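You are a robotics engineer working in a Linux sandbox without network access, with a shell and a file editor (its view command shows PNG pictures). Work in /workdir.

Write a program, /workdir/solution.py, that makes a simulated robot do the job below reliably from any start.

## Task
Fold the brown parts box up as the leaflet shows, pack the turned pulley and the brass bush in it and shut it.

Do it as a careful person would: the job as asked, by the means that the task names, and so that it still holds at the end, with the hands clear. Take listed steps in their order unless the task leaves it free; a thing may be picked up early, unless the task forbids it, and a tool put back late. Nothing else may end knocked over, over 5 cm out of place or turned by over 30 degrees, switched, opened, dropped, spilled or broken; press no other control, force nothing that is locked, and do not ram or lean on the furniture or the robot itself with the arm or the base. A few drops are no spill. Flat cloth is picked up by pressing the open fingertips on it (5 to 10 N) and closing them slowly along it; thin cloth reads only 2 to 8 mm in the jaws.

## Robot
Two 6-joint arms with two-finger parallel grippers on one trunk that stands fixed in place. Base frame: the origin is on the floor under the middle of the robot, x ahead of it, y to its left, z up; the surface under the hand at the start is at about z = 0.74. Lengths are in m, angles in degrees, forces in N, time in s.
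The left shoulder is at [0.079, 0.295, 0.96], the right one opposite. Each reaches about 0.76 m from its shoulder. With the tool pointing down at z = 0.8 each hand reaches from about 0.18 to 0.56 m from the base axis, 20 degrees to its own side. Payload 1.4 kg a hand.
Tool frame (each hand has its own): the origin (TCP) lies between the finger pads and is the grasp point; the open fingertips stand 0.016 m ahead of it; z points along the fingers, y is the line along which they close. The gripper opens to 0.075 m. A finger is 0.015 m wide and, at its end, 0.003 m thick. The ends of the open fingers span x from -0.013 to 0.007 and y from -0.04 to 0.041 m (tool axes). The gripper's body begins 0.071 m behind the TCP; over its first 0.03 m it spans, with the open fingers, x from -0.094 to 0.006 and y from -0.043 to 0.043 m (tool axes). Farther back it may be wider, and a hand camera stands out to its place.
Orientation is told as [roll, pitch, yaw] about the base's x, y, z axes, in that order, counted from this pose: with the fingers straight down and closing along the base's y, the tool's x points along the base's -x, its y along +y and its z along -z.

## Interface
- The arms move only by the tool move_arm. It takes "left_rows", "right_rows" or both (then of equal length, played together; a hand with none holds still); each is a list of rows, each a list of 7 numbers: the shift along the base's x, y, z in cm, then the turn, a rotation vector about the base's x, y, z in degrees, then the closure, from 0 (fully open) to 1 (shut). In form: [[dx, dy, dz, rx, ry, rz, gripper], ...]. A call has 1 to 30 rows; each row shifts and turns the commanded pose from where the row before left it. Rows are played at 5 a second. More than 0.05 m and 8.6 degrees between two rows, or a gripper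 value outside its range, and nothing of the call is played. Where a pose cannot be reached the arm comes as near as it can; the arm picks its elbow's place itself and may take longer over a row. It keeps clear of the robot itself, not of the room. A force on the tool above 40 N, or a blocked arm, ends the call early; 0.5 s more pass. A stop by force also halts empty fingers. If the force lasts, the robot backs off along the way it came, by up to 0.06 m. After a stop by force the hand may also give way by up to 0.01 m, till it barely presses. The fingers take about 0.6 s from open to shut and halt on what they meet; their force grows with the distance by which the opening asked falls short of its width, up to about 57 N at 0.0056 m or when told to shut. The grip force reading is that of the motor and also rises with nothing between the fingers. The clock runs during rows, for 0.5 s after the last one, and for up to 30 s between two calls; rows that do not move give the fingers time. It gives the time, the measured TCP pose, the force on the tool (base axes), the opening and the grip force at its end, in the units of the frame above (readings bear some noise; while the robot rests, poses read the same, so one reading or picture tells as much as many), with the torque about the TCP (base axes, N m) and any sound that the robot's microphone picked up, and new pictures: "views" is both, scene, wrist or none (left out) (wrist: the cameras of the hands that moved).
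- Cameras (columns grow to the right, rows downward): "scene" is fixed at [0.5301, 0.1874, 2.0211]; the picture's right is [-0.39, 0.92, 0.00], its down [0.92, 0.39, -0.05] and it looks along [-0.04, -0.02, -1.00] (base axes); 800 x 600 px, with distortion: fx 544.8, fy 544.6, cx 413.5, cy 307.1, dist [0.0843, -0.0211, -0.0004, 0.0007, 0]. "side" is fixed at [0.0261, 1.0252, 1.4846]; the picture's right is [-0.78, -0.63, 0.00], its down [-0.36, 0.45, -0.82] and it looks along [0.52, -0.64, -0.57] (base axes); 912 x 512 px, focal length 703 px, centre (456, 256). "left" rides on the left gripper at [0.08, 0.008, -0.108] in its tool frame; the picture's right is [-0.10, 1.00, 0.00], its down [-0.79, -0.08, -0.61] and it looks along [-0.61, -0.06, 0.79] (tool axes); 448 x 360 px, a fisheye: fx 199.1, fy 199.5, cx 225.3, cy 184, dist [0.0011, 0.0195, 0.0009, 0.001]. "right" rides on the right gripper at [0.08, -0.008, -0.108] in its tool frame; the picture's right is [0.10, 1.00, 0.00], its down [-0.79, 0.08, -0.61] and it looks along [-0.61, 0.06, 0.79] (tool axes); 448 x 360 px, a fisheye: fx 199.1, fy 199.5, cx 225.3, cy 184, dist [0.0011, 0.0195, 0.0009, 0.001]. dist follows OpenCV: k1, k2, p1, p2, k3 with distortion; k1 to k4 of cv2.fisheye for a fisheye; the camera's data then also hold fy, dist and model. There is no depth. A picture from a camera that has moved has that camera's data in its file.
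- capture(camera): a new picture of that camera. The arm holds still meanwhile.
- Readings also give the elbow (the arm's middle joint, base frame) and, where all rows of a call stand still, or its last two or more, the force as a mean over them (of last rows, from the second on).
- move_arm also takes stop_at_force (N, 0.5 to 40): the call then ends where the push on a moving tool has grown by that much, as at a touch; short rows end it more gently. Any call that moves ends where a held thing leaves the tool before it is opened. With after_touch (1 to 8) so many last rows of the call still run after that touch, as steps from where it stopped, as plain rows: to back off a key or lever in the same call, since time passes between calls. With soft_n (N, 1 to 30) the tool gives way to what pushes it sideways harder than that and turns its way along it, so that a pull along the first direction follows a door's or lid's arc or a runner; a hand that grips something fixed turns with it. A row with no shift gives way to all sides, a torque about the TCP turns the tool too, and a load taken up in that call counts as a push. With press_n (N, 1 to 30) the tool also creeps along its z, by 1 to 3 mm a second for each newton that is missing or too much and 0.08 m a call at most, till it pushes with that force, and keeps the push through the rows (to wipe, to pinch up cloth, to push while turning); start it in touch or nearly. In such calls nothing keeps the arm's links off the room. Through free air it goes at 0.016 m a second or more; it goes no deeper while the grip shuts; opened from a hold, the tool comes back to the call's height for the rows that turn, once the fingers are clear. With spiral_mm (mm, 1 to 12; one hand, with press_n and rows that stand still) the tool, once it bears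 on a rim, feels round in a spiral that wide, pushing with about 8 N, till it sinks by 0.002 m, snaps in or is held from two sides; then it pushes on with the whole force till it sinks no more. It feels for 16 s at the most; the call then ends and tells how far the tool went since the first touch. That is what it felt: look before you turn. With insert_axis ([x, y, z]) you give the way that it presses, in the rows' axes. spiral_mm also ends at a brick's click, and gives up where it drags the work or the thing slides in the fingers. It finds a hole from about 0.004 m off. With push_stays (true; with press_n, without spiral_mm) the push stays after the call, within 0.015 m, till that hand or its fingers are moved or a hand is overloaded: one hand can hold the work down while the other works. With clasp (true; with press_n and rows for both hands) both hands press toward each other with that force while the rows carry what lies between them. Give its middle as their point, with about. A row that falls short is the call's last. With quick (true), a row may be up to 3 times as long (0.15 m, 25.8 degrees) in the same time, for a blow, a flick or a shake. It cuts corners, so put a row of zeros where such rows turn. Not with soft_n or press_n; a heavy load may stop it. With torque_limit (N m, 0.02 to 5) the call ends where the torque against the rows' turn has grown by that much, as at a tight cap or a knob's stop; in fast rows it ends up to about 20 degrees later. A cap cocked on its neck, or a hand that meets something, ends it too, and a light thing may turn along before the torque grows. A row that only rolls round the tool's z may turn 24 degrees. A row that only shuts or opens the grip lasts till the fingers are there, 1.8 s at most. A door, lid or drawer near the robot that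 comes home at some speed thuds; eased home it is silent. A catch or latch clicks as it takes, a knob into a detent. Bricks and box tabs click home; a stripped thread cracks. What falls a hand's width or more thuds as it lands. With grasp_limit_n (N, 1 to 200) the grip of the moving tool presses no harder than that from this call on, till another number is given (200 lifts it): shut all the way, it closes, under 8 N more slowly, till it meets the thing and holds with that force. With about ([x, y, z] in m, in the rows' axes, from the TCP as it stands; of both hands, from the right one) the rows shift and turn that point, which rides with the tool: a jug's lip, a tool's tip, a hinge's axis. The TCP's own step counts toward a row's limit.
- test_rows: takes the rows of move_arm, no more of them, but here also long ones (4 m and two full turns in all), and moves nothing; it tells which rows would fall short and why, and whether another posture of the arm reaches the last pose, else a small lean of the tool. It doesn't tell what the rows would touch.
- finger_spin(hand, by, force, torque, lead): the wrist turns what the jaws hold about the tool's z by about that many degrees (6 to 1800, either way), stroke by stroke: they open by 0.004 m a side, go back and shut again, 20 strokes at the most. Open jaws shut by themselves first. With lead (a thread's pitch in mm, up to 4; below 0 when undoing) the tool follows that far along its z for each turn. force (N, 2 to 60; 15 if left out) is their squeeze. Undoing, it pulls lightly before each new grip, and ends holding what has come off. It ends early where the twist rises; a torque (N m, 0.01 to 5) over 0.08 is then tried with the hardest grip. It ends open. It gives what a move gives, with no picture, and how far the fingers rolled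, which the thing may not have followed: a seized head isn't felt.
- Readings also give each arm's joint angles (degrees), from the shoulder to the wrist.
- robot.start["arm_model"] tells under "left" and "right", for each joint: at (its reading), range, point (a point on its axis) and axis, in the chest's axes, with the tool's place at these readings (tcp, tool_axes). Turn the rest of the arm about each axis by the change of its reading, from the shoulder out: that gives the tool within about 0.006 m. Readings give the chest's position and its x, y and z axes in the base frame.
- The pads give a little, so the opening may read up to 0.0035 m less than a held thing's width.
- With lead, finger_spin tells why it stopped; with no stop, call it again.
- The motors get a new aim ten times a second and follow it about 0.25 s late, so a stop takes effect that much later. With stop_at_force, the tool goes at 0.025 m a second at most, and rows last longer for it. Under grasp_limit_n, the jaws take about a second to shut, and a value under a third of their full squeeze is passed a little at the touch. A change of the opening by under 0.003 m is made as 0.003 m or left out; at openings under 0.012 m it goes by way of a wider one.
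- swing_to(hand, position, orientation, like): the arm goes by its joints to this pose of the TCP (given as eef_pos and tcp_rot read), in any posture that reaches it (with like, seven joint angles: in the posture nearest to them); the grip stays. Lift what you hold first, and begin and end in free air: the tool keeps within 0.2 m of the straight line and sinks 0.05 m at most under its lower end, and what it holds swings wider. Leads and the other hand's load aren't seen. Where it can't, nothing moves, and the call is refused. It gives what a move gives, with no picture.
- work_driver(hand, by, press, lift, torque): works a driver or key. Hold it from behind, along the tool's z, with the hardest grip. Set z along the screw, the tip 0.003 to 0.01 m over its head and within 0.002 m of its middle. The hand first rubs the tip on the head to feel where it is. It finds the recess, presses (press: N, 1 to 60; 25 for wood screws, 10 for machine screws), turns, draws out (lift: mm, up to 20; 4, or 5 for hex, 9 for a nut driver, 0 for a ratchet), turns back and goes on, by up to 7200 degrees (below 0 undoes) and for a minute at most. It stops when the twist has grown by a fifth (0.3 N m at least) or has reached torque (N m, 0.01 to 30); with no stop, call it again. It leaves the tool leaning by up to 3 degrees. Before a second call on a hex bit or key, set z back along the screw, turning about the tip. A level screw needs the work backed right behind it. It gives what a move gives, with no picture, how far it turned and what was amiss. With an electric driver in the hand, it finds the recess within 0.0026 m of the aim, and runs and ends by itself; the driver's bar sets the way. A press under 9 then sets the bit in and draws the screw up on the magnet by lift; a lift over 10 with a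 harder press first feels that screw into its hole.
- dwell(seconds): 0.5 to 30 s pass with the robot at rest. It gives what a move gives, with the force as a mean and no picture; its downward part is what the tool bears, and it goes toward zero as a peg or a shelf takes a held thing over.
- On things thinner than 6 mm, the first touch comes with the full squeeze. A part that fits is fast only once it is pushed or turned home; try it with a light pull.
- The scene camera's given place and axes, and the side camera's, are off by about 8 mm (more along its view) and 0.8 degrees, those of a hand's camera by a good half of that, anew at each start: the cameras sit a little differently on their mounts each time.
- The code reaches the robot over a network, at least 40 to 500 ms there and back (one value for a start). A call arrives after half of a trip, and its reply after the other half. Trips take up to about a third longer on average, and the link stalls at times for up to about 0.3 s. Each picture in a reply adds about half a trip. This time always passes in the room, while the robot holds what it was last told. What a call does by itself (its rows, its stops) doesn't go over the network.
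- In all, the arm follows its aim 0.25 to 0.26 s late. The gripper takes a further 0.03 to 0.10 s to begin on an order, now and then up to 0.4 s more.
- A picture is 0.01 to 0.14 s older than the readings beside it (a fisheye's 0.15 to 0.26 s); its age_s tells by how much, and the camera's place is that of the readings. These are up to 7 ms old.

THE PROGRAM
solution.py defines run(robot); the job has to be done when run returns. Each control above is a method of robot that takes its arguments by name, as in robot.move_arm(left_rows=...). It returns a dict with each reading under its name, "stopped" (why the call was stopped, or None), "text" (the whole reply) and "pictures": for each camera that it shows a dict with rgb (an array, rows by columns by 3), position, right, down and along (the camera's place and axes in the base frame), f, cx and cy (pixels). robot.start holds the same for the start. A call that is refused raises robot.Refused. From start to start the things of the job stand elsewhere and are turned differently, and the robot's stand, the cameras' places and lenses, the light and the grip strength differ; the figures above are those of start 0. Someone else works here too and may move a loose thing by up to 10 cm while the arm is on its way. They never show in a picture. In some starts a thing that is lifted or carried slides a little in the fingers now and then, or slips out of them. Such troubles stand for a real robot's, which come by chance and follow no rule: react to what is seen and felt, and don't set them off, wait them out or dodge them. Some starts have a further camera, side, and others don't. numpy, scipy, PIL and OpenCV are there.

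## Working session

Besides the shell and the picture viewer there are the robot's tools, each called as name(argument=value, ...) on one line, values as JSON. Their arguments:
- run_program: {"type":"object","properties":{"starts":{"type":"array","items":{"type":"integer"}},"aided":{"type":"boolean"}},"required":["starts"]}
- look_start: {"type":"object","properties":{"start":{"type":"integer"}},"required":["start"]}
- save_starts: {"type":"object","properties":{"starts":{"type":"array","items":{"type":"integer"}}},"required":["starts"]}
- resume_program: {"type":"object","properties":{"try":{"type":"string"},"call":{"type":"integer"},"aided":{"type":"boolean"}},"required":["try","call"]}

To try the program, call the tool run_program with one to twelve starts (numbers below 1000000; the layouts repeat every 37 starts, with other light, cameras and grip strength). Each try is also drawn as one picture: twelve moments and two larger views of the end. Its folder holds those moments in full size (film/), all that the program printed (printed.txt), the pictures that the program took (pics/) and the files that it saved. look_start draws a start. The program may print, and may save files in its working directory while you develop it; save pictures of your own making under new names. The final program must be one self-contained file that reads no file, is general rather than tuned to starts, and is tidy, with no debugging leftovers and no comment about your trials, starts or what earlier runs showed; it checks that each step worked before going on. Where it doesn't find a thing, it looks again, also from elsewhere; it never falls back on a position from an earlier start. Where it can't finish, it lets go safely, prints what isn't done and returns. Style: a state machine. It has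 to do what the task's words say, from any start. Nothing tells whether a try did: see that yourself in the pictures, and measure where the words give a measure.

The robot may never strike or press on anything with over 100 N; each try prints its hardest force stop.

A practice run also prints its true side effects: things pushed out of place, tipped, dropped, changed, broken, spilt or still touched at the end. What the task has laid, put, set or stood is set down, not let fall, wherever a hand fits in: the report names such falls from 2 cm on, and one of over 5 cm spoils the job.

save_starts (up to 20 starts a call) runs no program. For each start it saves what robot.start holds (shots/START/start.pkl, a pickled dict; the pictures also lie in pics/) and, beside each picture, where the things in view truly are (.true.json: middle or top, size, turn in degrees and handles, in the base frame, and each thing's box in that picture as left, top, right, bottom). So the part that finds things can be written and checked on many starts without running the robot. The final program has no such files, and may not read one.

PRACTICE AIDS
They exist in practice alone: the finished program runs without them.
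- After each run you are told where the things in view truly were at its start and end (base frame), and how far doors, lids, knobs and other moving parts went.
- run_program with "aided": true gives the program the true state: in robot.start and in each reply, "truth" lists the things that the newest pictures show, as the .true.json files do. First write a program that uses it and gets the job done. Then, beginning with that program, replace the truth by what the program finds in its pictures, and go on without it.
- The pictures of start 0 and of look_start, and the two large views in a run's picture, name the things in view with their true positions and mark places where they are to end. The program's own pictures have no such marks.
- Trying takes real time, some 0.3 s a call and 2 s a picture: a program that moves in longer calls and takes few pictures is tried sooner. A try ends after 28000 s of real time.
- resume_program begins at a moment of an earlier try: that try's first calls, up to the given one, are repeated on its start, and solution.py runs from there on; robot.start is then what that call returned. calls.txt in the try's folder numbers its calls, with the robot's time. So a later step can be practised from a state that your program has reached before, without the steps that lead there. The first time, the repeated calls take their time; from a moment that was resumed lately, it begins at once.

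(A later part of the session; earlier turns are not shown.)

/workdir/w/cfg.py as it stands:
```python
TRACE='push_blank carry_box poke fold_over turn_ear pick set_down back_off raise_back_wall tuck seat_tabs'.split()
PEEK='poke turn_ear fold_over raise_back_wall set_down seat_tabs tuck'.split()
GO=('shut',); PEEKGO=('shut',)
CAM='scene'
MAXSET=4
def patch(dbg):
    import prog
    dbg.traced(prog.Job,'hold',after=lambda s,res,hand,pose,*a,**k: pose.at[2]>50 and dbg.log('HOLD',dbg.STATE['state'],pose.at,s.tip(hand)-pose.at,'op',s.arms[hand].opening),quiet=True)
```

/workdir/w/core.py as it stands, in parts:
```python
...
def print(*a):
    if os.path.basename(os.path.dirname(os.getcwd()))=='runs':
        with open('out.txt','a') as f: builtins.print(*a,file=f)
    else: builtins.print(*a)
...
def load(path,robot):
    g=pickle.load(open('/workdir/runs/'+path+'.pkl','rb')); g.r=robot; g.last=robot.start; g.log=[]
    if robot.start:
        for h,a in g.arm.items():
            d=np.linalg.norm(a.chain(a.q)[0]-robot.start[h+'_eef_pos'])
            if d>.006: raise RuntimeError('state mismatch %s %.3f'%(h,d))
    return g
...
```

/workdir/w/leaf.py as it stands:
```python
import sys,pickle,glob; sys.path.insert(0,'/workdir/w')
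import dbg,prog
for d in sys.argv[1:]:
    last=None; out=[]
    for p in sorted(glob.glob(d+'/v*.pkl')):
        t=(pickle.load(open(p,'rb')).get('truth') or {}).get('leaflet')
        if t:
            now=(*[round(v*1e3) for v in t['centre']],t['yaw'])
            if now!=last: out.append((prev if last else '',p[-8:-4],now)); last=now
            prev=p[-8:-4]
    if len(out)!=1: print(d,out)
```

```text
truly, at the end (base frame, m): brown parts box middle [0.352, -0.057, 0.742], turned -2.0 degrees; turned pulley middle [0.321, -0.363, 0.748], turned -71.0 degrees; brown parts box inside top [0.352, -0.056, 0.743], turned -2.0 degrees; brass bush middle [0.395, -0.353, 0.749], turned 158.0 degrees; brown parts box left back ear middle [0.286, 0.004, 0.775], turned to 87.3 degrees (shut 90.0, open 0.0); brown parts box right back ear middle [0.42, 0.001, 0.774], turned to 87.4 degrees (shut 90.0, open 0.0); brown parts box left front ear middle [0.281, -0.101, 0.774], turned to 114.6 degrees (shut 90.0, open 0.0); brown parts box left side middle [0.256, -0.055, 0.77], turned to 81.2 degrees (shut 90.0, open 0.0); brown parts box right front ear middle [0.42, -0.105, 0.774], turned to 114.9 degrees (shut 90.0, open 0.0); brown parts box right side middle [0.447, -0.06, 0.77], turned to 82.2 degrees (shut 90.0, open 0.0); brown parts box back wall middle [0.354, 0.033, 0.742], turned to -0.0 degrees (shut 90.0, open 0.0); brown parts box inner wall middle [0.35, -0.141, 0.75], turned to 19.8 degrees (shut 90.0, open 0.0); brown parts box front wall middle [0.349, -0.148, 0.745], turned to 7.7 degrees (shut 90.0, open 0.0); brown parts box wall top middle [0.349, -0.173, 0.75], turned to 154.8 degrees (shut 90.0, open 0.0); brown parts box lid middle [0.356, 0.119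, 0.742], turned to 0.2 degrees (shut 90.0, open 0.0); brown parts box left lid wing middle [0.249, 0.125, 0.742], turned to 0.3 degrees (shut 90.0, open 0.0)
truly, parts that move: brown parts box back wall turns from 90 (shut) to 0 (open) degrees: -0 at the start, -1.2 to 0.1 on the way, -0 at the end; brown parts box right front ear turns from 90 (shut) to 0 (open) degrees: -0 at the start, -29.1 to 139.9 on the way, 114.9 at the end; brown parts box right side turns from 90 (shut) to 0 (open) degrees: -0 at the start, -0 to 147.3 on the way, 82.2 at the end; brown parts box left side turns from 90 (shut) to 0 (open) degrees: -0 at the start, -0 to 147.3 on the way, 81.2 at the end; brown parts box left back ear turns from 90 (shut) to 0 (open) degrees: 0 at the start, -29.1 to 147.6 on the way, 87.3 at the end; brown parts box front wall turns from 90 (shut) to 0 (open) degrees: -0 at the start, -0.2 to 91.1 on the way, 7.7 at the end; brown parts box left front ear turns from 90 (shut) to 0 (open) degrees: -0 at the start, -29.2 to 140 on the way, 114.6 at the end; brown parts box wall top turns from 90 (shut) to 0 (open) degrees: -0 at the start, -0 to 156.8 on the way, 154.8 at the end
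clear: the part slipped out of the fingers
roll: the tabs have not clicked home
roll: the box does not show as expected
roll: the box does not show as expected
The box is folded, packed and shut.

start 3753: the program ran to its end; ended at 1271 s after 611 calls; force stops 0; side effects: none; picture: runs/115_start3753/film.png
truly, at the start (base frame, m): brown parts box middle [0.441, 0.134, 0.741], turned -162.0 degrees; turned pulley middle [0.385, -0.191, 0.748], turned 11.0 degrees; brown parts box inside top [0.442, 0.132, 0.743], turned -162.0 degrees; brass bush middle [0.486, -0.216, 0.749], turned 137.0 degrees; brown parts box inner wall middle [0.392, 0.281, 0.741], turned to -0.0 degrees (shut 90.0, open 0.0); brown parts box wall top middle [0.402, 0.251, 0.741], turned to -0.0 degrees (shut 90.0, open 0.0); brown parts box right front ear middle [0.299, 0.179, 0.741], turned to -0.0 degrees (shut 90.0, open 0.0); brown parts box front wall middle [0.413, 0.22, 0.741], turned to -0.0 degrees (shut 90.0, open 0.0); brown parts box left front ear middle [0.528, 0.255, 0.741], turned to -0.0 degrees (shut 90.0, open 0.0)
truly, at the end (base frame, m): brown parts box middle [0.354, -0.069, 0.741], turned -2.0 degrees; turned pulley middle [0.315, -0.066, 0.751], turned -11.0 degrees; brown parts box inside top [0.354, -0.067, 0.743], turned -2.0 degrees; brass bush middle [0.381, -0.068, 0.752], turned 44.0 degrees; brown parts box left front ear middle [0.29, -0.125, 0.771], turned to 89.6 degrees (shut 90.0, open 0.0); brown parts box wall top middle [0.352, -0.127, 0.8], turned to 80.5 degrees (shut 90.0, open 0.0); brown parts box front wall middle [0.352, -0.131, 0.771], turned to 89.6 degrees (shut 90.0, open 0.0); brown parts box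 inner wall middle [0.352, -0.124, 0.772], turned to 98.7 degrees (shut 90.0, open 0.0); brown parts box lid flap middle [0.352, -0.119, 0.776], turned to 88.2 degrees (shut 90.0, open 0.0); brown parts box right front ear middle [0.414, -0.129, 0.77], turned to 89.6 degrees (shut 90.0, open 0.0); brown parts box left side middle [0.262, -0.066, 0.771], turned to 89.6 degrees (shut 90.0, open 0.0); brown parts box left lid wing middle [0.27, -0.062, 0.779], turned to 99.9 degrees (shut 90.0, open 0.0); brown parts box lid middle [0.354, -0.062, 0.8], turned to 91.6 degrees (shut 90.0, open 0.0); brown parts box left back ear middle [0.293, -0.009, 0.771], turned to 89.5 degrees (shut 90.0, open 0.0); brown parts box back wall middle [0.355, -0.006, 0.771], turned to 87.8 degrees (shut 90.0, open 0.0); brown parts box right back ear middle [0.417, -0.012, 0.77], turned to 89.5 degrees (shut 90.0, open 0.0)
truly, parts that move: brown parts box inner wall turns from 90 (shut) to 0 (open) degrees: -0 at the start, -0 to 110.5 on the way, 98.7 at the end; brown parts box wall top turns from 90 (shut) to 0 (open) degrees: -0 at the start, -0 to 96.9 on the way, 80.5 at the end; brown parts box right front ear turns from 90 (shut) to 0 (open) degrees: -0 at the start, -41.5 to 140.1 on the way, 89.6 at the end; brown parts box front wall turns from 90 (shut) to 0 (open) degrees: -0 at the start, -0.1 to 91 on the way, 89.6 at the end; brown parts box left front ear turns from 90 (shut) to 0 (open) degrees: -0 at the start, -30.5 to 139.9 on the way, 89.6 at the end; brown parts box right side turns from 90 (shut) to 0 (open) degrees: -0 at the start, -0 to 150.4 on the way, 90.3 at the end; brown parts box right back ear turns from 90 (shut) to 0 (open) degrees: 0 at the start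, -41.4 to 147 on the way, 89.5 at the end; brown parts box back wall turns from 90 (shut) to 0 (open) degrees: -0 at the start, -0.7 to 90.4 on the way, 87.8 at the end
The box is folded, packed and shut.
```

```bash
cd /workdir; w/sm 12; python3 w/leaf.py runs/115_*; sed -n '/===== front_wall/,$p' runs/115_start3750/out.txt | cut -c1-220
```

```text
115_start3738 last check_lid push 1 carry 4 seat 3 FAIL 0 626 1372.7 real 1163 s cpu 91 s
115_start3739 last check_lid push 5 carry 4 seat 1 FAIL 0 622 1370.7 real 1187 s cpu 99 s
115_start3742 last check_lid push 2 carry 4 seat 1 FAIL 0 658 1462.6 real 1219 s cpu 92 s
    515 pack STOPPED stopped in row 6 (right hand): the held thing left the tool 
    515 pack SETBACK the part slipped out of the fingers @ pack:2038 set_down:1706 move:902 play:878 >bw41 p[460.0 -208.0 8.0] b[307.0 -361.0 9.0]
    542 pack STOPPED stopped in row 9 (right hand): the held thing left the tool 
    542 pack SETBACK the part slipped out of the fingers @ pack:2038 set_down:1706 move:902 play:878 >[343.0 -67.0 8.5] l1 p[368.0 -199.0 8.0] b[307.0 -361.0 9.0]
115_start3747 last check_lid push 1 carry 4 seat 3 FAIL 0 627 1374.9 real 1208 s cpu 91 s
115_start3748 last check_lid push 3 carry 3 seat 1 FAIL 2 596 1275.5 real 1069 s cpu 92 s
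115_start3749 last check_lid push 1 carry 4 seat 1 FAIL 0 591 1253.7 real 1086 s cpu 88 s
115_start3750 last roll push 2 carry 2 seat 3 FAIL 42 476 1152.5 real 960 s cpu 99 s
    56 clear STOPPED stopped in row 8 (right hand): the held thing left the tool 
    56 clear SETBACK the part slipped out of the fingers @ clear:1836 put_aside:1720 set_down:1706 move:902 play:878 >p[321.0 -363.0 8.0] b[370.0 -264.0 9.0]
    420 roll SETBACK the tabs have not clicked home @ roll:1927 >ls81 rs82 lfe115 rfe115 fw8 iw20
    439 roll SETBACK the box does not show as expected @ roll:1912 hold:1471 approach:1465 look:1443 >
    457 roll SETBACK the box does not show as expected @ roll:1912 hold:1471 approach:1465 look:1443 >
    475 roll SETBACK the box does not show as expected @ roll:1912 hold:1471 approach:1465 look:1443 >
115_start3753 last check_lid push 3 carry 4 seat 1 FAIL 0 611 1270.8 real 1070 s cpu 93 s
115_start3755 last check_lid push 3 carry 4 seat 1 FAIL 0 616 1403.2 real 1162 s cpu 93 s
115_start3766 last check_lid push 2 carry 4 seat 1 FAIL 0 632 1451.4 real 1170 s cpu 93 s
    463 flap STOPPED stopped in row 6 (left hand): the force on the tool passed its limit at 40 N (the readings are from after the stop) 
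    463 flap SETBACK stopped in row 6 (left hand): the force on the tool passed its limit at 40 N (the readings are from after the stop) @ flap:1962 fold_over:1578 go:1391 move:902 pl >
115_start3767 last check_lid push 5 carry 3 seat 2 FAIL 1 640 1396.1 real 1201 s cpu 99 s
115_start3769 last check_lid push 3 carry 6 seat 1 FAIL 0 690 1408.1 real 1186 s cpu 100 s
    40 clear TEXT right hand out of reach, approached as far as the arm can: row 1 (row 1: the arm would meet the robot's body; short by 0.008 m and 0.0 degrees) 
    41 clear SETBACK the right arm fell short @ clear:1836 put_aside:1718 pick:1692 come_down:1480 move:902 play:884 >[348.0 81.0 -153.7] p[187.0 -85.0 8.0] b[244.0 -220.0 9.0]
    55 clear TEXT right hand out of reach, approached as far as the arm can: row 1 (row 1: the arm would meet the robot's body; short by 0.008 m and 0.0 degrees) 
    56 clear SETBACK the right arm fell short @ clear:1836 put_aside:1718 pick:1692 come_down:1480 move:902 play:884 >p[187.0 -85.0 8.0] b[244.0 -220.0 9.0]
    88 clear STOPPED stopped in row 5 (right hand): the held thing left the tool 
    318 ears SETBACK the left hand cannot reach [463. 98. 112.] @ ears:1862 turn_ear:1612 approach:1463 fly:1407 fly:941 joints_for:361 >[367.0 -5.0 -90.4]
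    331 ears SETBACK the left hand cannot reach [463. 99. 112.] @ ears:1862 turn_ear:1612 approach:1463 fly:1407 fly:941 joints_for:361 >
runs/115_start3747 []
runs/115_start3750 []
runs/115_start3767 []
 301  775.7 ===== front_wall
 301  775.7 carry_box [360.0 -60.0 0.0]
 304  781.2  locate v69 r OK  m163 c0.00 s0.00 [388.5 -3.0 -91.1] mv [1.2 -3.3 -0.6] err [4.5 4.0 0.6]
 311  798.0  locate v70 r OK  m165 c0.00 s0.00 [356.5 -58.2 -0.7] mv [-3.5 1.8 -0.7] err [3.5 4.8 1.0]
 314  807.0  locate v71 l OK  m159 c0.01 s0.00 [355.4 -58.6 -0.9] mv [-1.1 -0.5 -0.2] err [2.4 4.4 0.8]
 318  817.2 locate v72 r OK  m152 c0.01 s0.00 [357.0 -57.0 -0.8] mv [1.6 1.6 0.1] err [4.0 6.0 1.0]
 318  817.2 poke right inner wall 85 11 4
 325  838.8  TRUE poke [353.0 -63.0 -1.7]  wt43
 327  841.9 locate v73 r OK  m112 c0.01 s0.00 [356.5 -57.0 -0.8] mv [-0.5 -0.0 0.0] err [3.5 6.0 0.8] | wt41 | T wt43
 337  882.7 locate v74 r OK  m94 c0.02 s0.00 [357.6 -58.0 -0.7] mv [1.1 -0.9 0.1] err [4.6 5.0 1.0] | fw47 wt47 iw3 | T fw49 wt44
 338  887.8 ===== roll
 340  889.7  locate v75 l OK  m196 c0.01 s0.00 [355.9 -59.0 -0.9] mv [-1.8 -1.0 -0.2] err [2.9 4.0 0.7]
 357  921.6 seat_tabs
 378  963.0  TRUE seat_tabs [352.0 -60.0 -1.5]  fw11 wt118 iw9
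 378  963.0 seat_tabs
 397  996.8  TRUE seat_tabs [352.0 -58.0 -1.5]  ls85 rs85 lfe91 rfe91 fw-0 wt151 iw5
 397  996.8 seat_tabs
 415 1027.9  TRUE seat_tabs   ls82 rs84 lfe114 rfe116 fw6 wt154 iw23
 420 1039.2 locate v76 r OK  m127 c0.00 s0.00 [354.4 -53.2 -0.6] mv [-1.4 5.7 0.3] err [2.4 3.8 0.9] | fw8 wt49 iw22 | T fw8 wt155 iw20
 420 1039.2 SETBACK the tabs have not clicked home @ enter:1762 roll:1927
 421 1039.2 TRUE setback   ls81 rs82 lfe115 rfe115 fw8 iw20
 421 1039.2 back_off
 428 1054.0 ===== roll
 430 1057.9  locate v77 l FAIL  m135 c0.09 s0.03 [354.4 -53.2 -0.6] mv [0.0 0.0 0.0] err [2.4 3.8 0.8]
 432 1060.8  locate v78 l FAIL  m133 c0.10 s0.02 [354.4 -53.2 -0.6] mv [0.0 0.0 0.0] err [2.4 3.8 0.8]
 434 1064.8  locate v79 l FAIL  m95 c0.11 s0.00 [354.4 -53.2 -0.6] mv [0.0 0.0 0.0] err [2.4 3.8 0.8]
 436 1067.8  locate v80 l FAIL  m108 c0.10 s0.00 [354.4 -53.2 -0.6] mv [0.0 0.0 0.0] err [2.4 3.8 0.8]
 438 1071.6  locate v81 l FAIL  m113 c0.11 s0.00 [354.4 -53.2 -0.6] mv [0.0 0.0 0.0] err [2.4 3.8 0.8]
 439 1071.6  locate v82 l FAIL  m95 c0.11 s0.00 [360.0 -40.0 -4.0] mv [0.0 0.0 0.0] err [8.0 17.0 -2.6]
 439 1071.6  locate v83 l FAIL  m87 c0.10 s0.00 [360.0 -40.0 -4.0] mv [0.0 0.0 0.0] err [8.0 17.0 -2.6]
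 439 1071.6  locate v84 l FAIL  m111 c0.11 s0.00 [360.0 -40.0 -4.0] mv [0.0 0.0 0.0] err [8.0 17.0 -2.6]
 439 1071.6  locate v85 l FAIL  m0 c1.00 s1.00 [360.0 -20.0 28.0] mv [0.0 0.0 0.0] err [8.0 37.0 29.4]
 439 1071.6  locate v86 l FAIL  m72 c0.11 s0.00 [360.0 -20.0 28.0] mv [0.0 0.0 0.0] err [8.0 37.0 29.4]
 439 1071.6  locate v87 l FAIL  m17 c0.11 s0.10 [360.0 -20.0 28.0] mv [0.0 0.0 0.0] err [8.0 37.0 29.4]
 439 1071.6  locate v88 l FAIL  m0 c1.00 s1.00 [340.0 -20.0 68.0] mv [0.0 0.0 0.0] err [-12.0 37.0 69.4]
 439 1071.6  locate v89 l FAIL  m0 c1.00 s1.00 [340.0 -20.0 68.0] mv [0.0 0.0 0.0] err [-12.0 37.0 69.4]
 439 1071.6  locate v90 l FAIL  m0 c1.00 s1.00 [340.0 -20.0 68.0] mv [0.0 0.0 0.0] err [-12.0 37.0 69.4]
 439 1071.6 SETBACK the box does not show as expected @ enter:1762 roll:1912 hold:1471 approach:1465 look:1443
 440 1071.6 TRUE setback   
 440 1071.6 back_off
 446 1094.3 ===== roll
 448 1098.2  locate v91 l FAIL  m134 c0.09 s0.02 [354.4 -53.2 -0.6] mv [0.0 0.0 0.0] err [2.4 3.8 0.8]
 450 1101.1  locate v92 l FAIL  m140 c0.10 s0.02 [354.4 -53.2 -0.6] mv [0.0 0.0 0.0] err [2.4 3.8 0.8]
 452 1105.1  locate v93 l FAIL  m98 c0.11 s0.00 [354.4 -53.2 -0.6] mv [0.0 0.0 0.0] err [2.4 3.8 0.8]
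 454 1108.1  locate v94 l FAIL  m110 c0.10 s0.00 [354.4 -53.2 -0.6] mv [0.0 0.0 0.0] err [2.4 3.8 0.8]
 456 1111.9  locate v95 l FAIL  m117 c0.11 s0.00 [354.4 -53.2 -0.6] mv [0.0 0.0 0.0] err [2.4 3.8 0.8]
 457 1111.9  locate v96 l FAIL  m99 c0.11 s0.00 [360.0 -40.0 -4.0] mv [0.0 0.0 0.0] err [8.0 17.0 -2.6]
 457 1111.9  locate v97 l FAIL  m109 c0.10 s0.00 [360.0 -40.0 -4.0] mv [0.0 0.0 0.0] err [8.0 17.0 -2.6]
 457 1111.9  locate v98 l FAIL  m116 c0.11 s0.00 [360.0 -40.0 -4.0] mv [0.0 0.0 0.0] err [8.0 17.0 -2.6]
 457 1111.9  locate v99 l FAIL  m18 c0.11 s0.28 [360.0 -20.0 28.0] mv [0.0 0.0 0.0] err [8.0 37.0 29.4]
 457 1111.9  locate v100 l FAIL  m110 c0.10 s0.00 [360.0 -20.0 28.0] mv [0.0 0.0 0.0] err [8.0 37.0 29.4]
 457 1111.9  locate v101 l FAIL  m0 c1.00 s1.00 [360.0 -20.0 28.0] mv [0.0 0.0 0.0] err [8.0 37.0 29.4]
 457 1111.9  locate v102 l FAIL  m0 c1.00 s1.00 [340.0 -20.0 68.0] mv [0.0 0.0 0.0] err [-12.0 37.0 69.4]
 457 1111.9  locate v103 l FAIL  m0 c1.00 s1.00 [340.0 -20.0 68.0] mv [0.0 0.0 0.0] err [-12.0 37.0 69.4]
 457 1111.9  locate v104 l FAIL  m0 c1.00 s1.00 [340.0 -20.0 68.0] mv [0.0 0.0 0.0] err [-12.0 37.0 69.4]
 457 1111.9 SETBACK the box does not show as expected @ enter:1762 roll:1912 hold:1471 approach:1465 look:1443
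 458 1111.9 TRUE setback   
 458 1111.9 back_off
 464 1134.8 ===== roll
 466 1138.8  locate v105 l FAIL  m136 c0.10 s0.02 [354.4 -53.2 -0.6] mv [0.0 0.0 0.0] err [2.4 3.8 0.8]
 468 1141.7  locate v106 l FAIL  m136 c0.10 s0.02 [354.4 -53.2 -0.6] mv [0.0 0.0 0.0] err [2.4 3.8 0.8]
 470 1145.6  locate v107 l FAIL  m93 c0.11 s0.00 [354.4 -53.2 -0.6] mv [0.0 0.0 0.0] err [2.4 3.8 0.8]
 472 1148.6  locate v108 l FAIL  m105 c0.10 s0.00 [354.4 -53.2 -0.6] mv [0.0 0.0 0.0] err [2.4 3.8 0.8]
 474 1152.5  locate v109 l FAIL  m114 c0.11 s0.00 [354.4 -53.2 -0.6] mv [0.0 0.0 0.0] err [2.4 3.8 0.8]
 475 1152.5  locate v110 l FAIL  m95 c0.11 s0.00 [360.0 -40.0 -4.0] mv [0.0 0.0 0.0] err [8.0 17.0 -2.6]
 475 1152.5  locate v111 l FAIL  m104 c0.10 s0.00 [360.0 -40.0 -4.0] mv [0.0 0.0 0.0] err [8.0 17.0 -2.6]
 475 1152.5  locate v112 l FAIL  m32 c0.10 s0.20 [360.0 -40.0 -4.0] mv [0.0 0.0 0.0] err [8.0 17.0 -2.6]
 475 1152.5  locate v113 l FAIL  m0 c1.00 s1.00 [360.0 -20.0 28.0] mv [0.0 0.0 0.0] err [8.0 37.0 29.4]
 475 1152.5  locate v114 l FAIL  m29 c0.09 s0.19 [360.0 -20.0 28.0] mv [0.0 0.0 0.0] err [8.0 37.0 29.4]
 475 1152.5  locate v115 l FAIL  m0 c1.00 s1.00 [360.0 -20.0 28.0] mv [0.0 0.0 0.0] err [8.0 37.0 29.4]
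 475 1152.5  locate v116 l FAIL  m0 c1.00 s1.00 [340.0 -20.0 68.0] mv [0.0 0.0 0.0] err [-12.0 37.0 69.4]
 475 1152.5  locate v117 l FAIL  m0 c1.00 s1.00 [340.0 -20.0 68.0] mv [0.0 0.0 0.0] err [-12.0 37.0 69.4]
 475 1152.5  locate v118 l FAIL  m0 c1.00 s1.00 [340.0 -20.0 68.0] mv [0.0 0.0 0.0] err [-12.0 37.0 69.4]
 475 1152.5 SETBACK the box does not show as expected @ enter:1762 roll:1912 hold:1471 approach:1465 look:1443
 476 1152.5 TRUE setback   
 476 1152.5 END setbacks {'clear': 1, 'roll': 4} real 960 s cpu 99 s
```

```bash
cd /workdir; sed -n 1,181p src/f_poses.py
```

```text
# ---------------------------------------------------------------- poses at the box, in the box frame

SIDE_NAME = {-1: 'left', 1: 'right'}
END_NAME = {-1: 'front', 1: 'back'}
EARS = (1, -1), (1, 1), (-1, -1), (-1, 1)
WALL_UP, EAR_IN, WALL_TOP = 88, 76, 61


def pressing(x, y, turn, z=CARD):
    return Pose(vec(x, y, z), turn, 0)


def jaws(front, lean, opening, force=NO_FORCE, step=8):
    """Jaws that open along Y and point toward +Y by `lean`, with the front finger's tip at a point."""
    return Pose(front + vec(0, cos(lean), sin(lean)) * opening / 2, pointing(0, lean, Y), opening, force, step)


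def pinch(name, point, along, angles, flip, opening=0, step=15):
    """The pads on both faces of a panel, at a point and pointing in a direction given on the flat blank."""
    R, shift = panel_frame(name, angles)
    y, z = flip * R[:, 2], R @ along
    return Pose(R @ vec(*point, CARD / 2) + shift, np.column_stack([cross(y, z), y, z]), opening, step=step)


def ear_name(sx, sy):
    return f'{SIDE_NAME[sx]} {END_NAME[sy]} ear'


def ear_pinch(sx, sy, angle, flip, opening=0, lift=0, side=WALL_UP):
    name = ear_name(sx, sy)
    return pinch(name, (sx * (127 + lift), sy * 96.3), -sx * X, {name: angle, PANELS[name].parent: side}, flip, opening)


def ear_holder(sx, sy):
    return pressing(-55 * sx, 12 - 124 * sy, pointing(90 - 90 * sx, tilt=20))


def wall_pinch(sx, flip, opening=0, lift=0):
    name = SIDE_NAME[sx] + ' side'
    return pinch(name, (sx * (128 + lift), 0), -sx * X, {name: 90}, flip, opening)


def flap_pinch(back_wall, flap, opening, out=0, lid=0):
    angles = {'back wall': back_wall, 'lid': lid, 'flap': min(flap, 120 - back_wall - lid)}
    along = vec(sin(8), -cos(8))
    return pinch('flap', (vec(22, 263) - out * along)[:2], along, angles, -1, opening, 12)


def lid_push(back_wall, lid, force=0., gap=0, lower=0):
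    """Shut fingers behind the lid, near its far end or lower down."""
    angles, turn = {'back wall': back_wall, 'lid': lid}, pointing(0, 38 + .15 * lid, -Y)
    _, along, across = panel_frame('lid', angles)[0].T
    inward = -turn[:, 2] if back_wall + lid < 52 else along
    at = folded('lid', vec(0, 232.5), angles) - (21 + .15 * lid + lower) * inward - (2 + gap) * across
    drag = along * np.interp(back_wall, [30, 70], [2, 0]) * (force > 0)
    return Pose(np.maximum(at, (-np.inf, -np.inf, 13)), turn, 0, across * force - drag, 14)


class Fold:
    """Poses of one fingertip that raises a panel lying on the table about its hinge."""

    POKE_LEAN = 9

    def __init__(self, name, length, heading, holder, end, lean=25, tilt=0, jam=0, hinge=None, opening=37.6, crease=150,
                 thrust=9):
        self.opening, self.crease, self.thrust = opening, crease, thrust
        self.name, self.length, self.heading, self.holder, self.end = name, length, heading, holder, end
        self.lean, self.tilt, self.jam, self.out = lean, tilt, jam, PANELS[name].out
        self.holding = 3 * self.out - 25 * Z
        self.hinge = vec(*PANELS[name].hinge[:2]) if hinge is None else hinge

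    def ray(self, angle):
        return self.out * cos(angle) + Z * sin(angle)

    def polar(self, at):
        return np.hypot((at - self.hinge) @ self.out, at[2]), atan2(at[2], (at - self.hinge) @ self.out)

    def pose(self, at, lean, force=NO_FORCE, step=8, tilt=0):
        turn = pointing(self.heading, lean, -self.out, tilt)
        return Pose(at, turn, self.opening, force, step, pad_point(turn, self.out, self.opening))

    def beyond(self, distance, height, lean=POKE_LEAN, force=NO_FORCE, step=5):
        return self.pose(self.hinge + self.out * (self.length + distance) + Z * height, lean, force, step)

    def poke(self, angle, push, lift, grow=0):
        """The pad pressed against the cut edge, which it takes along by friction."""
        at = self.hinge + self.ray(angle) * (self.length + grow * angle / 60)
        lean = self.POKE_LEAN - .4 * max(0, angle - 30)
        return self.pose(at, lean, lift * self.ray(angle + 90) - push * self.ray(angle), 6)

    def push(self, angle, start=9, load=1, gap=0):
        """The fingertip under the raised edge, then behind the panel."""
        along, across = self.ray(angle), self.ray(angle + 90)
        under = max(0, self.length * sin(min(start, 14)) - 1) / cos(self.lean)
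        depth = np.interp(angle, [40, 80], [under, max(under, 12)])
        clear = CARD / 2 + gap + 3 * max(0, sin(angle - 90 + self.lean))
        edge = self.hinge + Z * CARD / 2 + along * self.length
        at = edge - across * clear - depth * self.ray(max(angle, 90 - self.lean))
        bending = self.crease * np.radians(.4 * angle + 8) / (self.length - depth) * np.clip((angle - start) / 15, 0, 1)
        force = across * (bending + self.jam * max(0, angle - 131)) - along * np.interp(angle, [40, 70, 100], [5, 2, 0])
        return self.pose(at, self.lean, load * force, 8, self.tilt * np.interp(angle, [40, 100], [0, 1]))

    def key_poses(self):
        return [self.beyond(12, 0), self.beyond(8, 0, self.lean), self.push(90), self.push(self.end)]


SIDES = {SIDE_NAME[sx]: Fold(SIDE_NAME[sx] + ' side', 58.2, 90, pressing(-46 * sx, 0, pointing(90, 17, sx * X)), 150,
                             jam=.5) for sx in (-1, 1)}
WINGS = {SIDE_NAME[sx]: Fold(SIDE_NAME[sx] + ' wing', 49.8, 90, pressing(-25 * sx, 180, pointing(90, 28, sx * X, 15)),
                             162, lean=28, tilt=15) for sx in (-1, 1)}
FLAP = Fold('flap', 50, 0, pressing(0, 152, pointing(0, 25, Y)), 103, thrust=14)
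INNER_WALL = Fold('inner wall', 60.6, 0, pressing(-19, 12, pointing(0, 15, -Y)), 85, hinge=vec(0, -123), thrust=11)
FRONT_WALL = Fold('front wall', 60, 0, INNER_WALL.holder, 86, lean=38, opening=0, crease=300)
FRONT_START = FRONT_WALL.beyond(65, 12, FRONT_WALL.lean, step=20)
ROLL_HOLDER = pressing(-25, 100, pointing(0, 15, -Y))
TOP_HOLDER = Pose(vec(0, -59, WALL_TOP), pointing(0, 38, Y), 7)
OFF_THE_TOP = Pose(vec(0, -160, 70), TOP_HOLDER.turn, 0)
BEFORE_TUCK = Pose(vec(0, -117, 148), TOP_HOLDER.turn, 58, step=25)
BACKSTOP = pressing(0, 62, pointing(0, 26, -Y), 0)
ON_THE_LID = pressing(0, -25, pointing(0), WALL_TOP + CARD)
LAYING_BACK = [Pose(vec(-22, y, z), pointing(0, lean, Y), 0, -force * Z, 8) for y, z, lean, force in (
    (-20, 85, 38, 0), (85, 72, 38, 0), (112, 55, 34, 0), (140, 32, 30, 0), (160, 12, 25, 0), (165, CARD, 25, 8))]


# Shut fingers under the inner wall that lift the front wall off the table with it.
CURL = [FRONT_WALL.pose(vec(0, y, z), FRONT_WALL.lean, vec(0, 3, 1) * load)
        for y, z, load in ((-132, 10, 0), (-127, 23, .5), (-122, 35, 1), (-116, 44, 1))]


def roll(front_wall, bend, lean, opening=None, load=1):
    """Jaws astride the front wall: the rear finger rolls the inner wall over, the front one backs the wall."""
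    angles = {'front wall': front_wall, 'wall top': bend / 2, 'inner wall': bend / 2}
    rear = folded('inner wall', vec(10, -161.4), angles)
    opening = opening or min(70, (rear[1] + 64.5) / cos(lean))
    force = panel_frame('inner wall', angles)[0][:, 2] * min(4, bend / 15 + 1) * load
    return jaws(rear - vec(0, cos(lean), sin(lean)) * opening, lean, opening, force, 6)


ROLL = [roll(*row) for row in (
    (50, 35, 30, 55), (60, 48, 30, 55), (68, 62, 30, 55), (74, 76, 30, 55), (80, 88, 30, 55),
    (85, 100, 30), (88, 112, 28), (90, 125, 24), (90, 140, 20), (90, 152, 14), (90, 162, 9), (90, 170, 5))]


def astride(height, opening, lean=0, force=NO_FORCE):
    """Jaws round the rolled front wall, the front finger against its outside."""
    return Pose(vec(10, -63.5 + max(opening, 11) / 2, height), pointing(0, lean, Y), opening, force, 4)


class Tuck:
    """Open jaws astride the flap's crease: the front tip bends the flap in, the rear one brings the lid down."""

    FLAP_ARM, LID_ARM, LID_LENGTH, LID_TORQUE = 30, 78, 113, 70

    def __init__(self, lid, flap):
        angles, give = {'back wall': 89, 'lid': lid, 'flap': flap}, vec(0, 2)
        self.front = folded('flap', vec(0, 232.5 + self.FLAP_ARM), angles) + give
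        self.rear = folded('lid', vec(0, 119.6 + self.LID_ARM), angles) + give
        _, self.along_flap, across_flap = panel_frame('flap', angles)[0].T
        self.across_lid, self.flap = panel_frame('lid', angles)[0][:, 2], flap
        push = np.interp(flap, [55, 70, 95, 120], [0, 55, 95, 105]) / self.FLAP_ARM
        self.on_flap = across_flap * push
        self.lacking = self.LID_TORQUE - push * (self.FLAP_ARM + self.LID_LENGTH * cos(flap))
        self.across_flap = across_flap

    def front_only(self, lean, opening, gap=0):
        force = self.on_flap + self.along_flap * self.lacking / (self.LID_LENGTH * sin(self.flap))
        return jaws(self.front - gap * self.across_flap, lean, opening, force * (gap == 0))

    def both(self):
        line = self.rear - self.front
        force = self.on_flap + self.across_lid * self.lacking / self.LID_ARM
        return jaws(self.front, atan2(line[2], line[1]), norm(line), force)

    def rear_only(self, lean, opening, force):
        return jaws(self.rear - vec(0, cos(lean), sin(lean)) * opening, lean, opening, force)


def part_in_box(part, at, tilt=PACKING_TILT, heading=0):
    return Pose(at + Z * (CARD + part.grip), pointing(heading, tilt=tilt), step=8)
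```

```bash
cd /workdir; sed -n 120,200p w/dbg.py; ls runs/115_start3750 | head -80 | tr '\n' ' '; sed -n 338,380p runs/115_start3750/calls.txt | cut -c1-200
```

```text
        go=Job.go
        def split(s,hand,*poses,**k):
            if CFG.get('SPLIT') and CFG['SPLIT'](STATE['state'],hand,sys._getframe(1).f_code.co_name):
                for p in poses[:-1]: go(s,hand,p,**{a:b for a,b in k.items() if a!='rest'})
                return go(s,hand,poses[-1],**k)
            return go(s,hand,*poses,**k)
        Job.go=split
    en=Job.enter
    def enter(s,state):
        STATE['state']=state; STATE['depth']=0
        checkpoint(); robot=s.rig.robot
        log('=====',state)
        if state==CFG.get('STOP'): peek('stop'); return 'done'
        try: return en(s,state)
        except (Setback,robot.Refused) as e:
            tb=traceback.extract_tb(e.__traceback__)
            log('SETBACK',e,'@',' '.join('%s:%d'%(f.name,f.lineno) for f in tb if f.filename.endswith('prog.py'))); peek('setback',CFG.get('CAM','scene'))
            STATE.setdefault('setbacks',Counter())[state]+=1
            if sum(STATE['setbacks'].values())>CFG.get('MAXSET',99): return 'done'
            raise
    Job.enter=enter
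    if 'patch' in CFG: CFG['patch'](sys.modules[__name__])
def run(robot):
    global OUT
    OUT=open('out.txt','w'); shutil.copy('/workdir/w/prog.py','prog_used.txt'); install(); t0=time.time()
    robot=Proxy(robot); STATE['truth']={t['name']:t for t in robot.start.get('truth',[])}; STATE['time']=robot.start.get('time',0)
    if CFG.get('RESUME'):
        job,state,STATE['calls']=pickle.load(open(CFG['RESUME'],'rb')); job.rig.robot=robot; state=CFG.get('STATE') or state
        if 'left_tcp_rot' in robot.start:
            for arm in job.arms.values(): arm.read(robot.start)
        job.__dict__.setdefault('tries',Counter()); job.box.angles={**dict.fromkeys(NAMES,0),**job.box.angles}; job.__dict__.setdefault('near_misses',Counter()); job.__dict__.setdefault('station',None); job.__dict__.setdefault('futile',[]); [a.__dict__.setdefault('table_colours',[]) for a in job.arms.values()]; job.box.__dict__.setdefault('foreign',.08)
        if job.planner: job.planner=Planner(job.rig,job.room)
    else: job,state=Job(robot),'survey'
    STATE['job']=job; STATE['state']=state
    try:
        if 'script' in CFG: CFG['script'](job,sys.modules[__name__])
        else: job.run(state)
    except Exception: log('CRASH',traceback.format_exc()); print(traceback.format_exc()[-400:])
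    log('END setbacks',str(dict(STATE.get('setbacks',{}))),'real %.0f s cpu %.0f s'%(time.time()-t0,time.process_time()))
@functools.lru_cache(None)
def old_whites_(D,hand):
    import glob; out=[]
    for p in sorted(glob.glob(D+'/v*.pkl'))[:14]:
        d=pickle.load(open(p,'rb'))
        if d['arm'].hand==hand: d['arm'].table_colours=out; View(dict(d['lens'],rgb=cv2.imdecode(d['png'],1)[...,::-1]),d['arm'],*d.get('table',()))
    return out
def old_whites(D,hand): return list(old_whites_(D,hand))
def load_view(path):
    d=pickle.load(open(path,'rb'))
    if not hasattr(d['arm'],'table_colours'): d['arm'].table_colours=old_whites(os.path.dirname(path),d['arm'].hand)
    d['view']=View(dict(d['lens'],rgb=cv2.imdecode(d['png'],1)[...,::-1]),d['arm'],*d.get('table',())); return d
calls.txt film film.png out.txt pics printed.txt prog_used.txt s_0.pkl s_100.pkl s_103.pkl s_105.pkl s_107.pkl s_109.pkl s_11.pkl s_111.pkl s_113.pkl s_116.pkl s_118.pkl s_120.pkl s_122.pkl s_124.pkl s_126.pkl s_129.pkl s_133.pkl s_153.pkl s_157.pkl s_161.pkl s_178.pkl s_179.pkl s_182.pkl s_186.pkl s_198.pkl s_212.pkl s_216.pkl s_223.pkl s_226.pkl s_230.pkl s_243.pkl s_248.pkl s_252.pkl s_264.pkl s_277.pkl s_281.pkl s_285.pkl s_29.pkl s_298.pkl s_301.pkl s_304.pkl s_311.pkl s_314.pkl s_318.pkl s_327.pkl s_337.pkl s_338.pkl s_340.pkl s_420.pkl s_428.pkl s_430.pkl s_432.pkl s_434.pkl s_436.pkl s_438.pkl s_439.pkl s_446.pkl s_448.pkl s_450.pkl s_452.pkl s_454.pkl s_456.pkl s_457.pkl s_464.pkl s_466.pkl s_468.pkl s_470.pkl s_472.pkl s_474.pkl s_475.pkl s_64.pkl s_80.pkl s_83.pkl 338 887.8 s move_arm
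339 889.7 s move_arm
340 890.1 s capture
341 893.4 s move_arm
342 896.1 s move_arm
343 898.2 s move_arm
344 900.3 s move_arm
345 902.5 s move_arm
346 904.4 s move_arm
347 906.2 s move_arm
348 907.7 s move_arm
349 909.2 s move_arm
350 910.7 s move_arm
351 912.2 s move_arm
352 913.5 s move_arm
353 915.1 s move_arm
354 916.2 s move_arm
355 917.3 s move_arm
356 918.9 s move_arm
357 921.6 s move_arm
358 923.3 s move_arm
359 925.0 s move_arm
360 926.7 s move_arm
361 928.4 s move_arm
362 930.1 s move_arm
363 931.8 s move_arm
364 933.7 s move_arm
365 937.5 s move_arm
366 939.4 s move_arm
367 941.5 s move_arm
368 943.1 s move_arm
369 946.3 s move_arm
370 948.6 s move_arm
371 951.7 s move_arm
372 953.4 s move_arm
373 954.9 s move_arm
374 956.4 s move_arm
375 958.3 s move_arm
376 961.2 s move_arm
377 963.0 s move_arm
378 963.4 s capture
379 965.5 s move_arm
380 967.2 s move_arm
```

```bash
cd /workdir; cat > w/cfg.py <<'E'
TRACE=['seat_tabs']
PEEK=[]
GO=('roll',); PEEKGO=('roll',)
CAM='scene'
MAXSET=0
RESUME='/workdir/runs/115_start3750/s_338.pkl'
STOP='wings'
E
cat w/gl; ls runs/115_start3750/film; python3 -c "
import pickle
s=pickle.load(open('shots/13/start.pkl','rb')); print(s['pictures'].keys())"; ls runs/115_start3750/pics | head -8
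```

```text
#!/bin/bash
# compact log of a run folder: w/gl 105_start18 [sed range]
cut -c1-170 /workdir/runs/$1/out.txt | sed -n "${2:-1,\$}p" | awk '/ go /{g=$0; getline; if ($0 !~ /TRUE/) {print g; print; next}; sub(/^ *[0-9]+ +[0-9.]+ +TRUE +/,""); sub(/ op .* F /," F",g); print g " |" $0; next} {print}' | cut -c1-5,13-190
00_0s.png
01_72s.png
02_122s.png
03_192s.png
04_308s.png
05_444s.png
06_599s.png
07_753s.png
08_888s.png
09_1028s.png
10_1113s.png
11_1163s.png
dict_keys(['scene', 'right', 'left', 'side'])
000_left.json
000_left.png
000_right.json
000_right.png
000_scene.json
000_scene.png
000_side.json
000_side.png
```

resume_program(try="115_start3750", call=338, aided=true)

```text
start 3750: the program ran to its end; ended at 1041 s after 107 calls; force stops 0; side effects: none; picture: runs/116_start3750/film.png
truly, at the start (base frame, m): brown parts box middle [0.301, 0.071, 0.741], turned -72.0 degrees; turned pulley middle [0.217, -0.124, 0.748], turned -10.0 degrees; brown parts box inside top [0.302, 0.072, 0.743], turned -72.0 degrees; brass bush middle [0.335, -0.186, 0.749], turned -178.0 degrees; brown parts box back wall middle [0.387, 0.1, 0.741], turned to -0.0 degrees (shut 90.0, open 0.0); brown parts box right front ear middle [0.255, -0.07, 0.741], turned to -0.0 degrees (shut 90.0, open 0.0); brown parts box right side middle [0.338, -0.043, 0.741], turned to -0.0 degrees (shut 90.0, open 0.0); brown parts box left side middle [0.263, 0.186, 0.741], turned to -0.0 degrees (shut 90.0, open 0.0); brown parts box left back ear middle [0.346, 0.213, 0.741], turned to 0.0 degrees (shut 90.0, open 0.0); brown parts box front wall middle [0.214, 0.043, 0.741], turned to -0.0 degrees (shut 90.0, open 0.0); brown parts box left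 front ear middle [0.18, 0.159, 0.741], turned to -0.0 degrees (shut 90.0, open 0.0); brown parts box wall top middle [0.184, 0.033, 0.741], turned to -0.0 degrees (shut 90.0, open 0.0); brown parts box right back ear middle [0.422, -0.016, 0.741], turned to 0.0 degrees (shut 90.0, open 0.0); brown parts box lid middle [0.468, 0.127, 0.741], turned to -0.0 degrees (shut 90.0, open 0.0); brown parts box left lid wing middle [0.437, 0.23, 0.741], turned to 0.0 degrees (shut 90.0, open 0.0); brown parts box inner wall middle [0.153, 0.023, 0.741], turned to -0.0 degrees (shut 90.0, open 0.0)
truly, at the end (base frame, m): brown parts box middle [0.354, -0.062, 0.742], turned -1.0 degrees; turned pulley middle [0.321, -0.363, 0.748], turned -71.0 degrees; brown parts box inside top [0.354, -0.06, 0.743], turned -1.0 degrees; brass bush middle [0.395, -0.353, 0.749], turned 158.0 degrees; brown parts box wall top middle [0.352, -0.121, 0.8], turned to 80.8 degrees (shut 90.0, open 0.0); brown parts box left front ear middle [0.29, -0.119, 0.771], turned to 89.6 degrees (shut 90.0, open 0.0); brown parts box front wall middle [0.352, -0.124, 0.771], turned to 89.6 degrees (shut 90.0, open 0.0); brown parts box inner wall middle [0.352, -0.117, 0.772], turned to 98.4 degrees (shut 90.0, open 0.0); brown parts box left side middle [0.262, -0.06, 0.771], turned to 89.1 degrees (shut 90.0, open 0.0); brown parts box right front ear middle [0.415, -0.122, 0.771], turned to 89.6 degrees (shut 90.0, open 0.0); brown parts box left back ear middle [0.292, -0.001, 0.771], turned to 87.3 degrees (shut 90.0, open 0.0); brown parts box right side middle [0.446, -0.064, 0.771], turned to 89.0 degrees (shut 90.0, open 0.0); brown parts box right back ear middle [0.418, -0.004, 0.771], turned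 to 87.4 degrees (shut 90.0, open 0.0); brown parts box back wall middle [0.356, 0.029, 0.742], turned to -0.0 degrees (shut 90.0, open 0.0); brown parts box lid flap middle [0.359, 0.195, 0.742], turned to 0.0 degrees (shut 90.0, open 0.0); brown parts box left lid wing middle [0.25, 0.119, 0.742], turned to 0.3 degrees (shut 90.0, open 0.0)
truly, parts that move: brown parts box back wall turns from 90 (shut) to 0 (open) degrees: -0 at the start, -1.2 to 1.9 on the way, -0 at the end; brown parts box right front ear turns from 90 (shut) to 0 (open) degrees: -0 at the start, -29.1 to 139.9 on the way, 89.6 at the end; brown parts box right side turns from 90 (shut) to 0 (open) degrees: -0 at the start, -0 to 147.3 on the way, 89 at the end; brown parts box left side turns from 90 (shut) to 0 (open) degrees: -0 at the start, -0 to 147.3 on the way, 89.1 at the end; brown parts box left back ear turns from 90 (shut) to 0 (open) degrees: 0 at the start, -29.1 to 147.6 on the way, 87.3 at the end; brown parts box front wall turns from 90 (shut) to 0 (open) degrees: -0 at the start, -0.2 to 91 on the way, 89.6 at the end; brown parts box left front ear turns from 90 (shut) to 0 (open) degrees: -0 at the start, -29.2 to 140 on the way, 89.6 at the end; brown parts box wall top turns from 90 (shut) to 0 (open) degrees: -0 at the start, -0 to 97.4 on the way, 80.8 at the end
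The box is folded, packed and shut.
```

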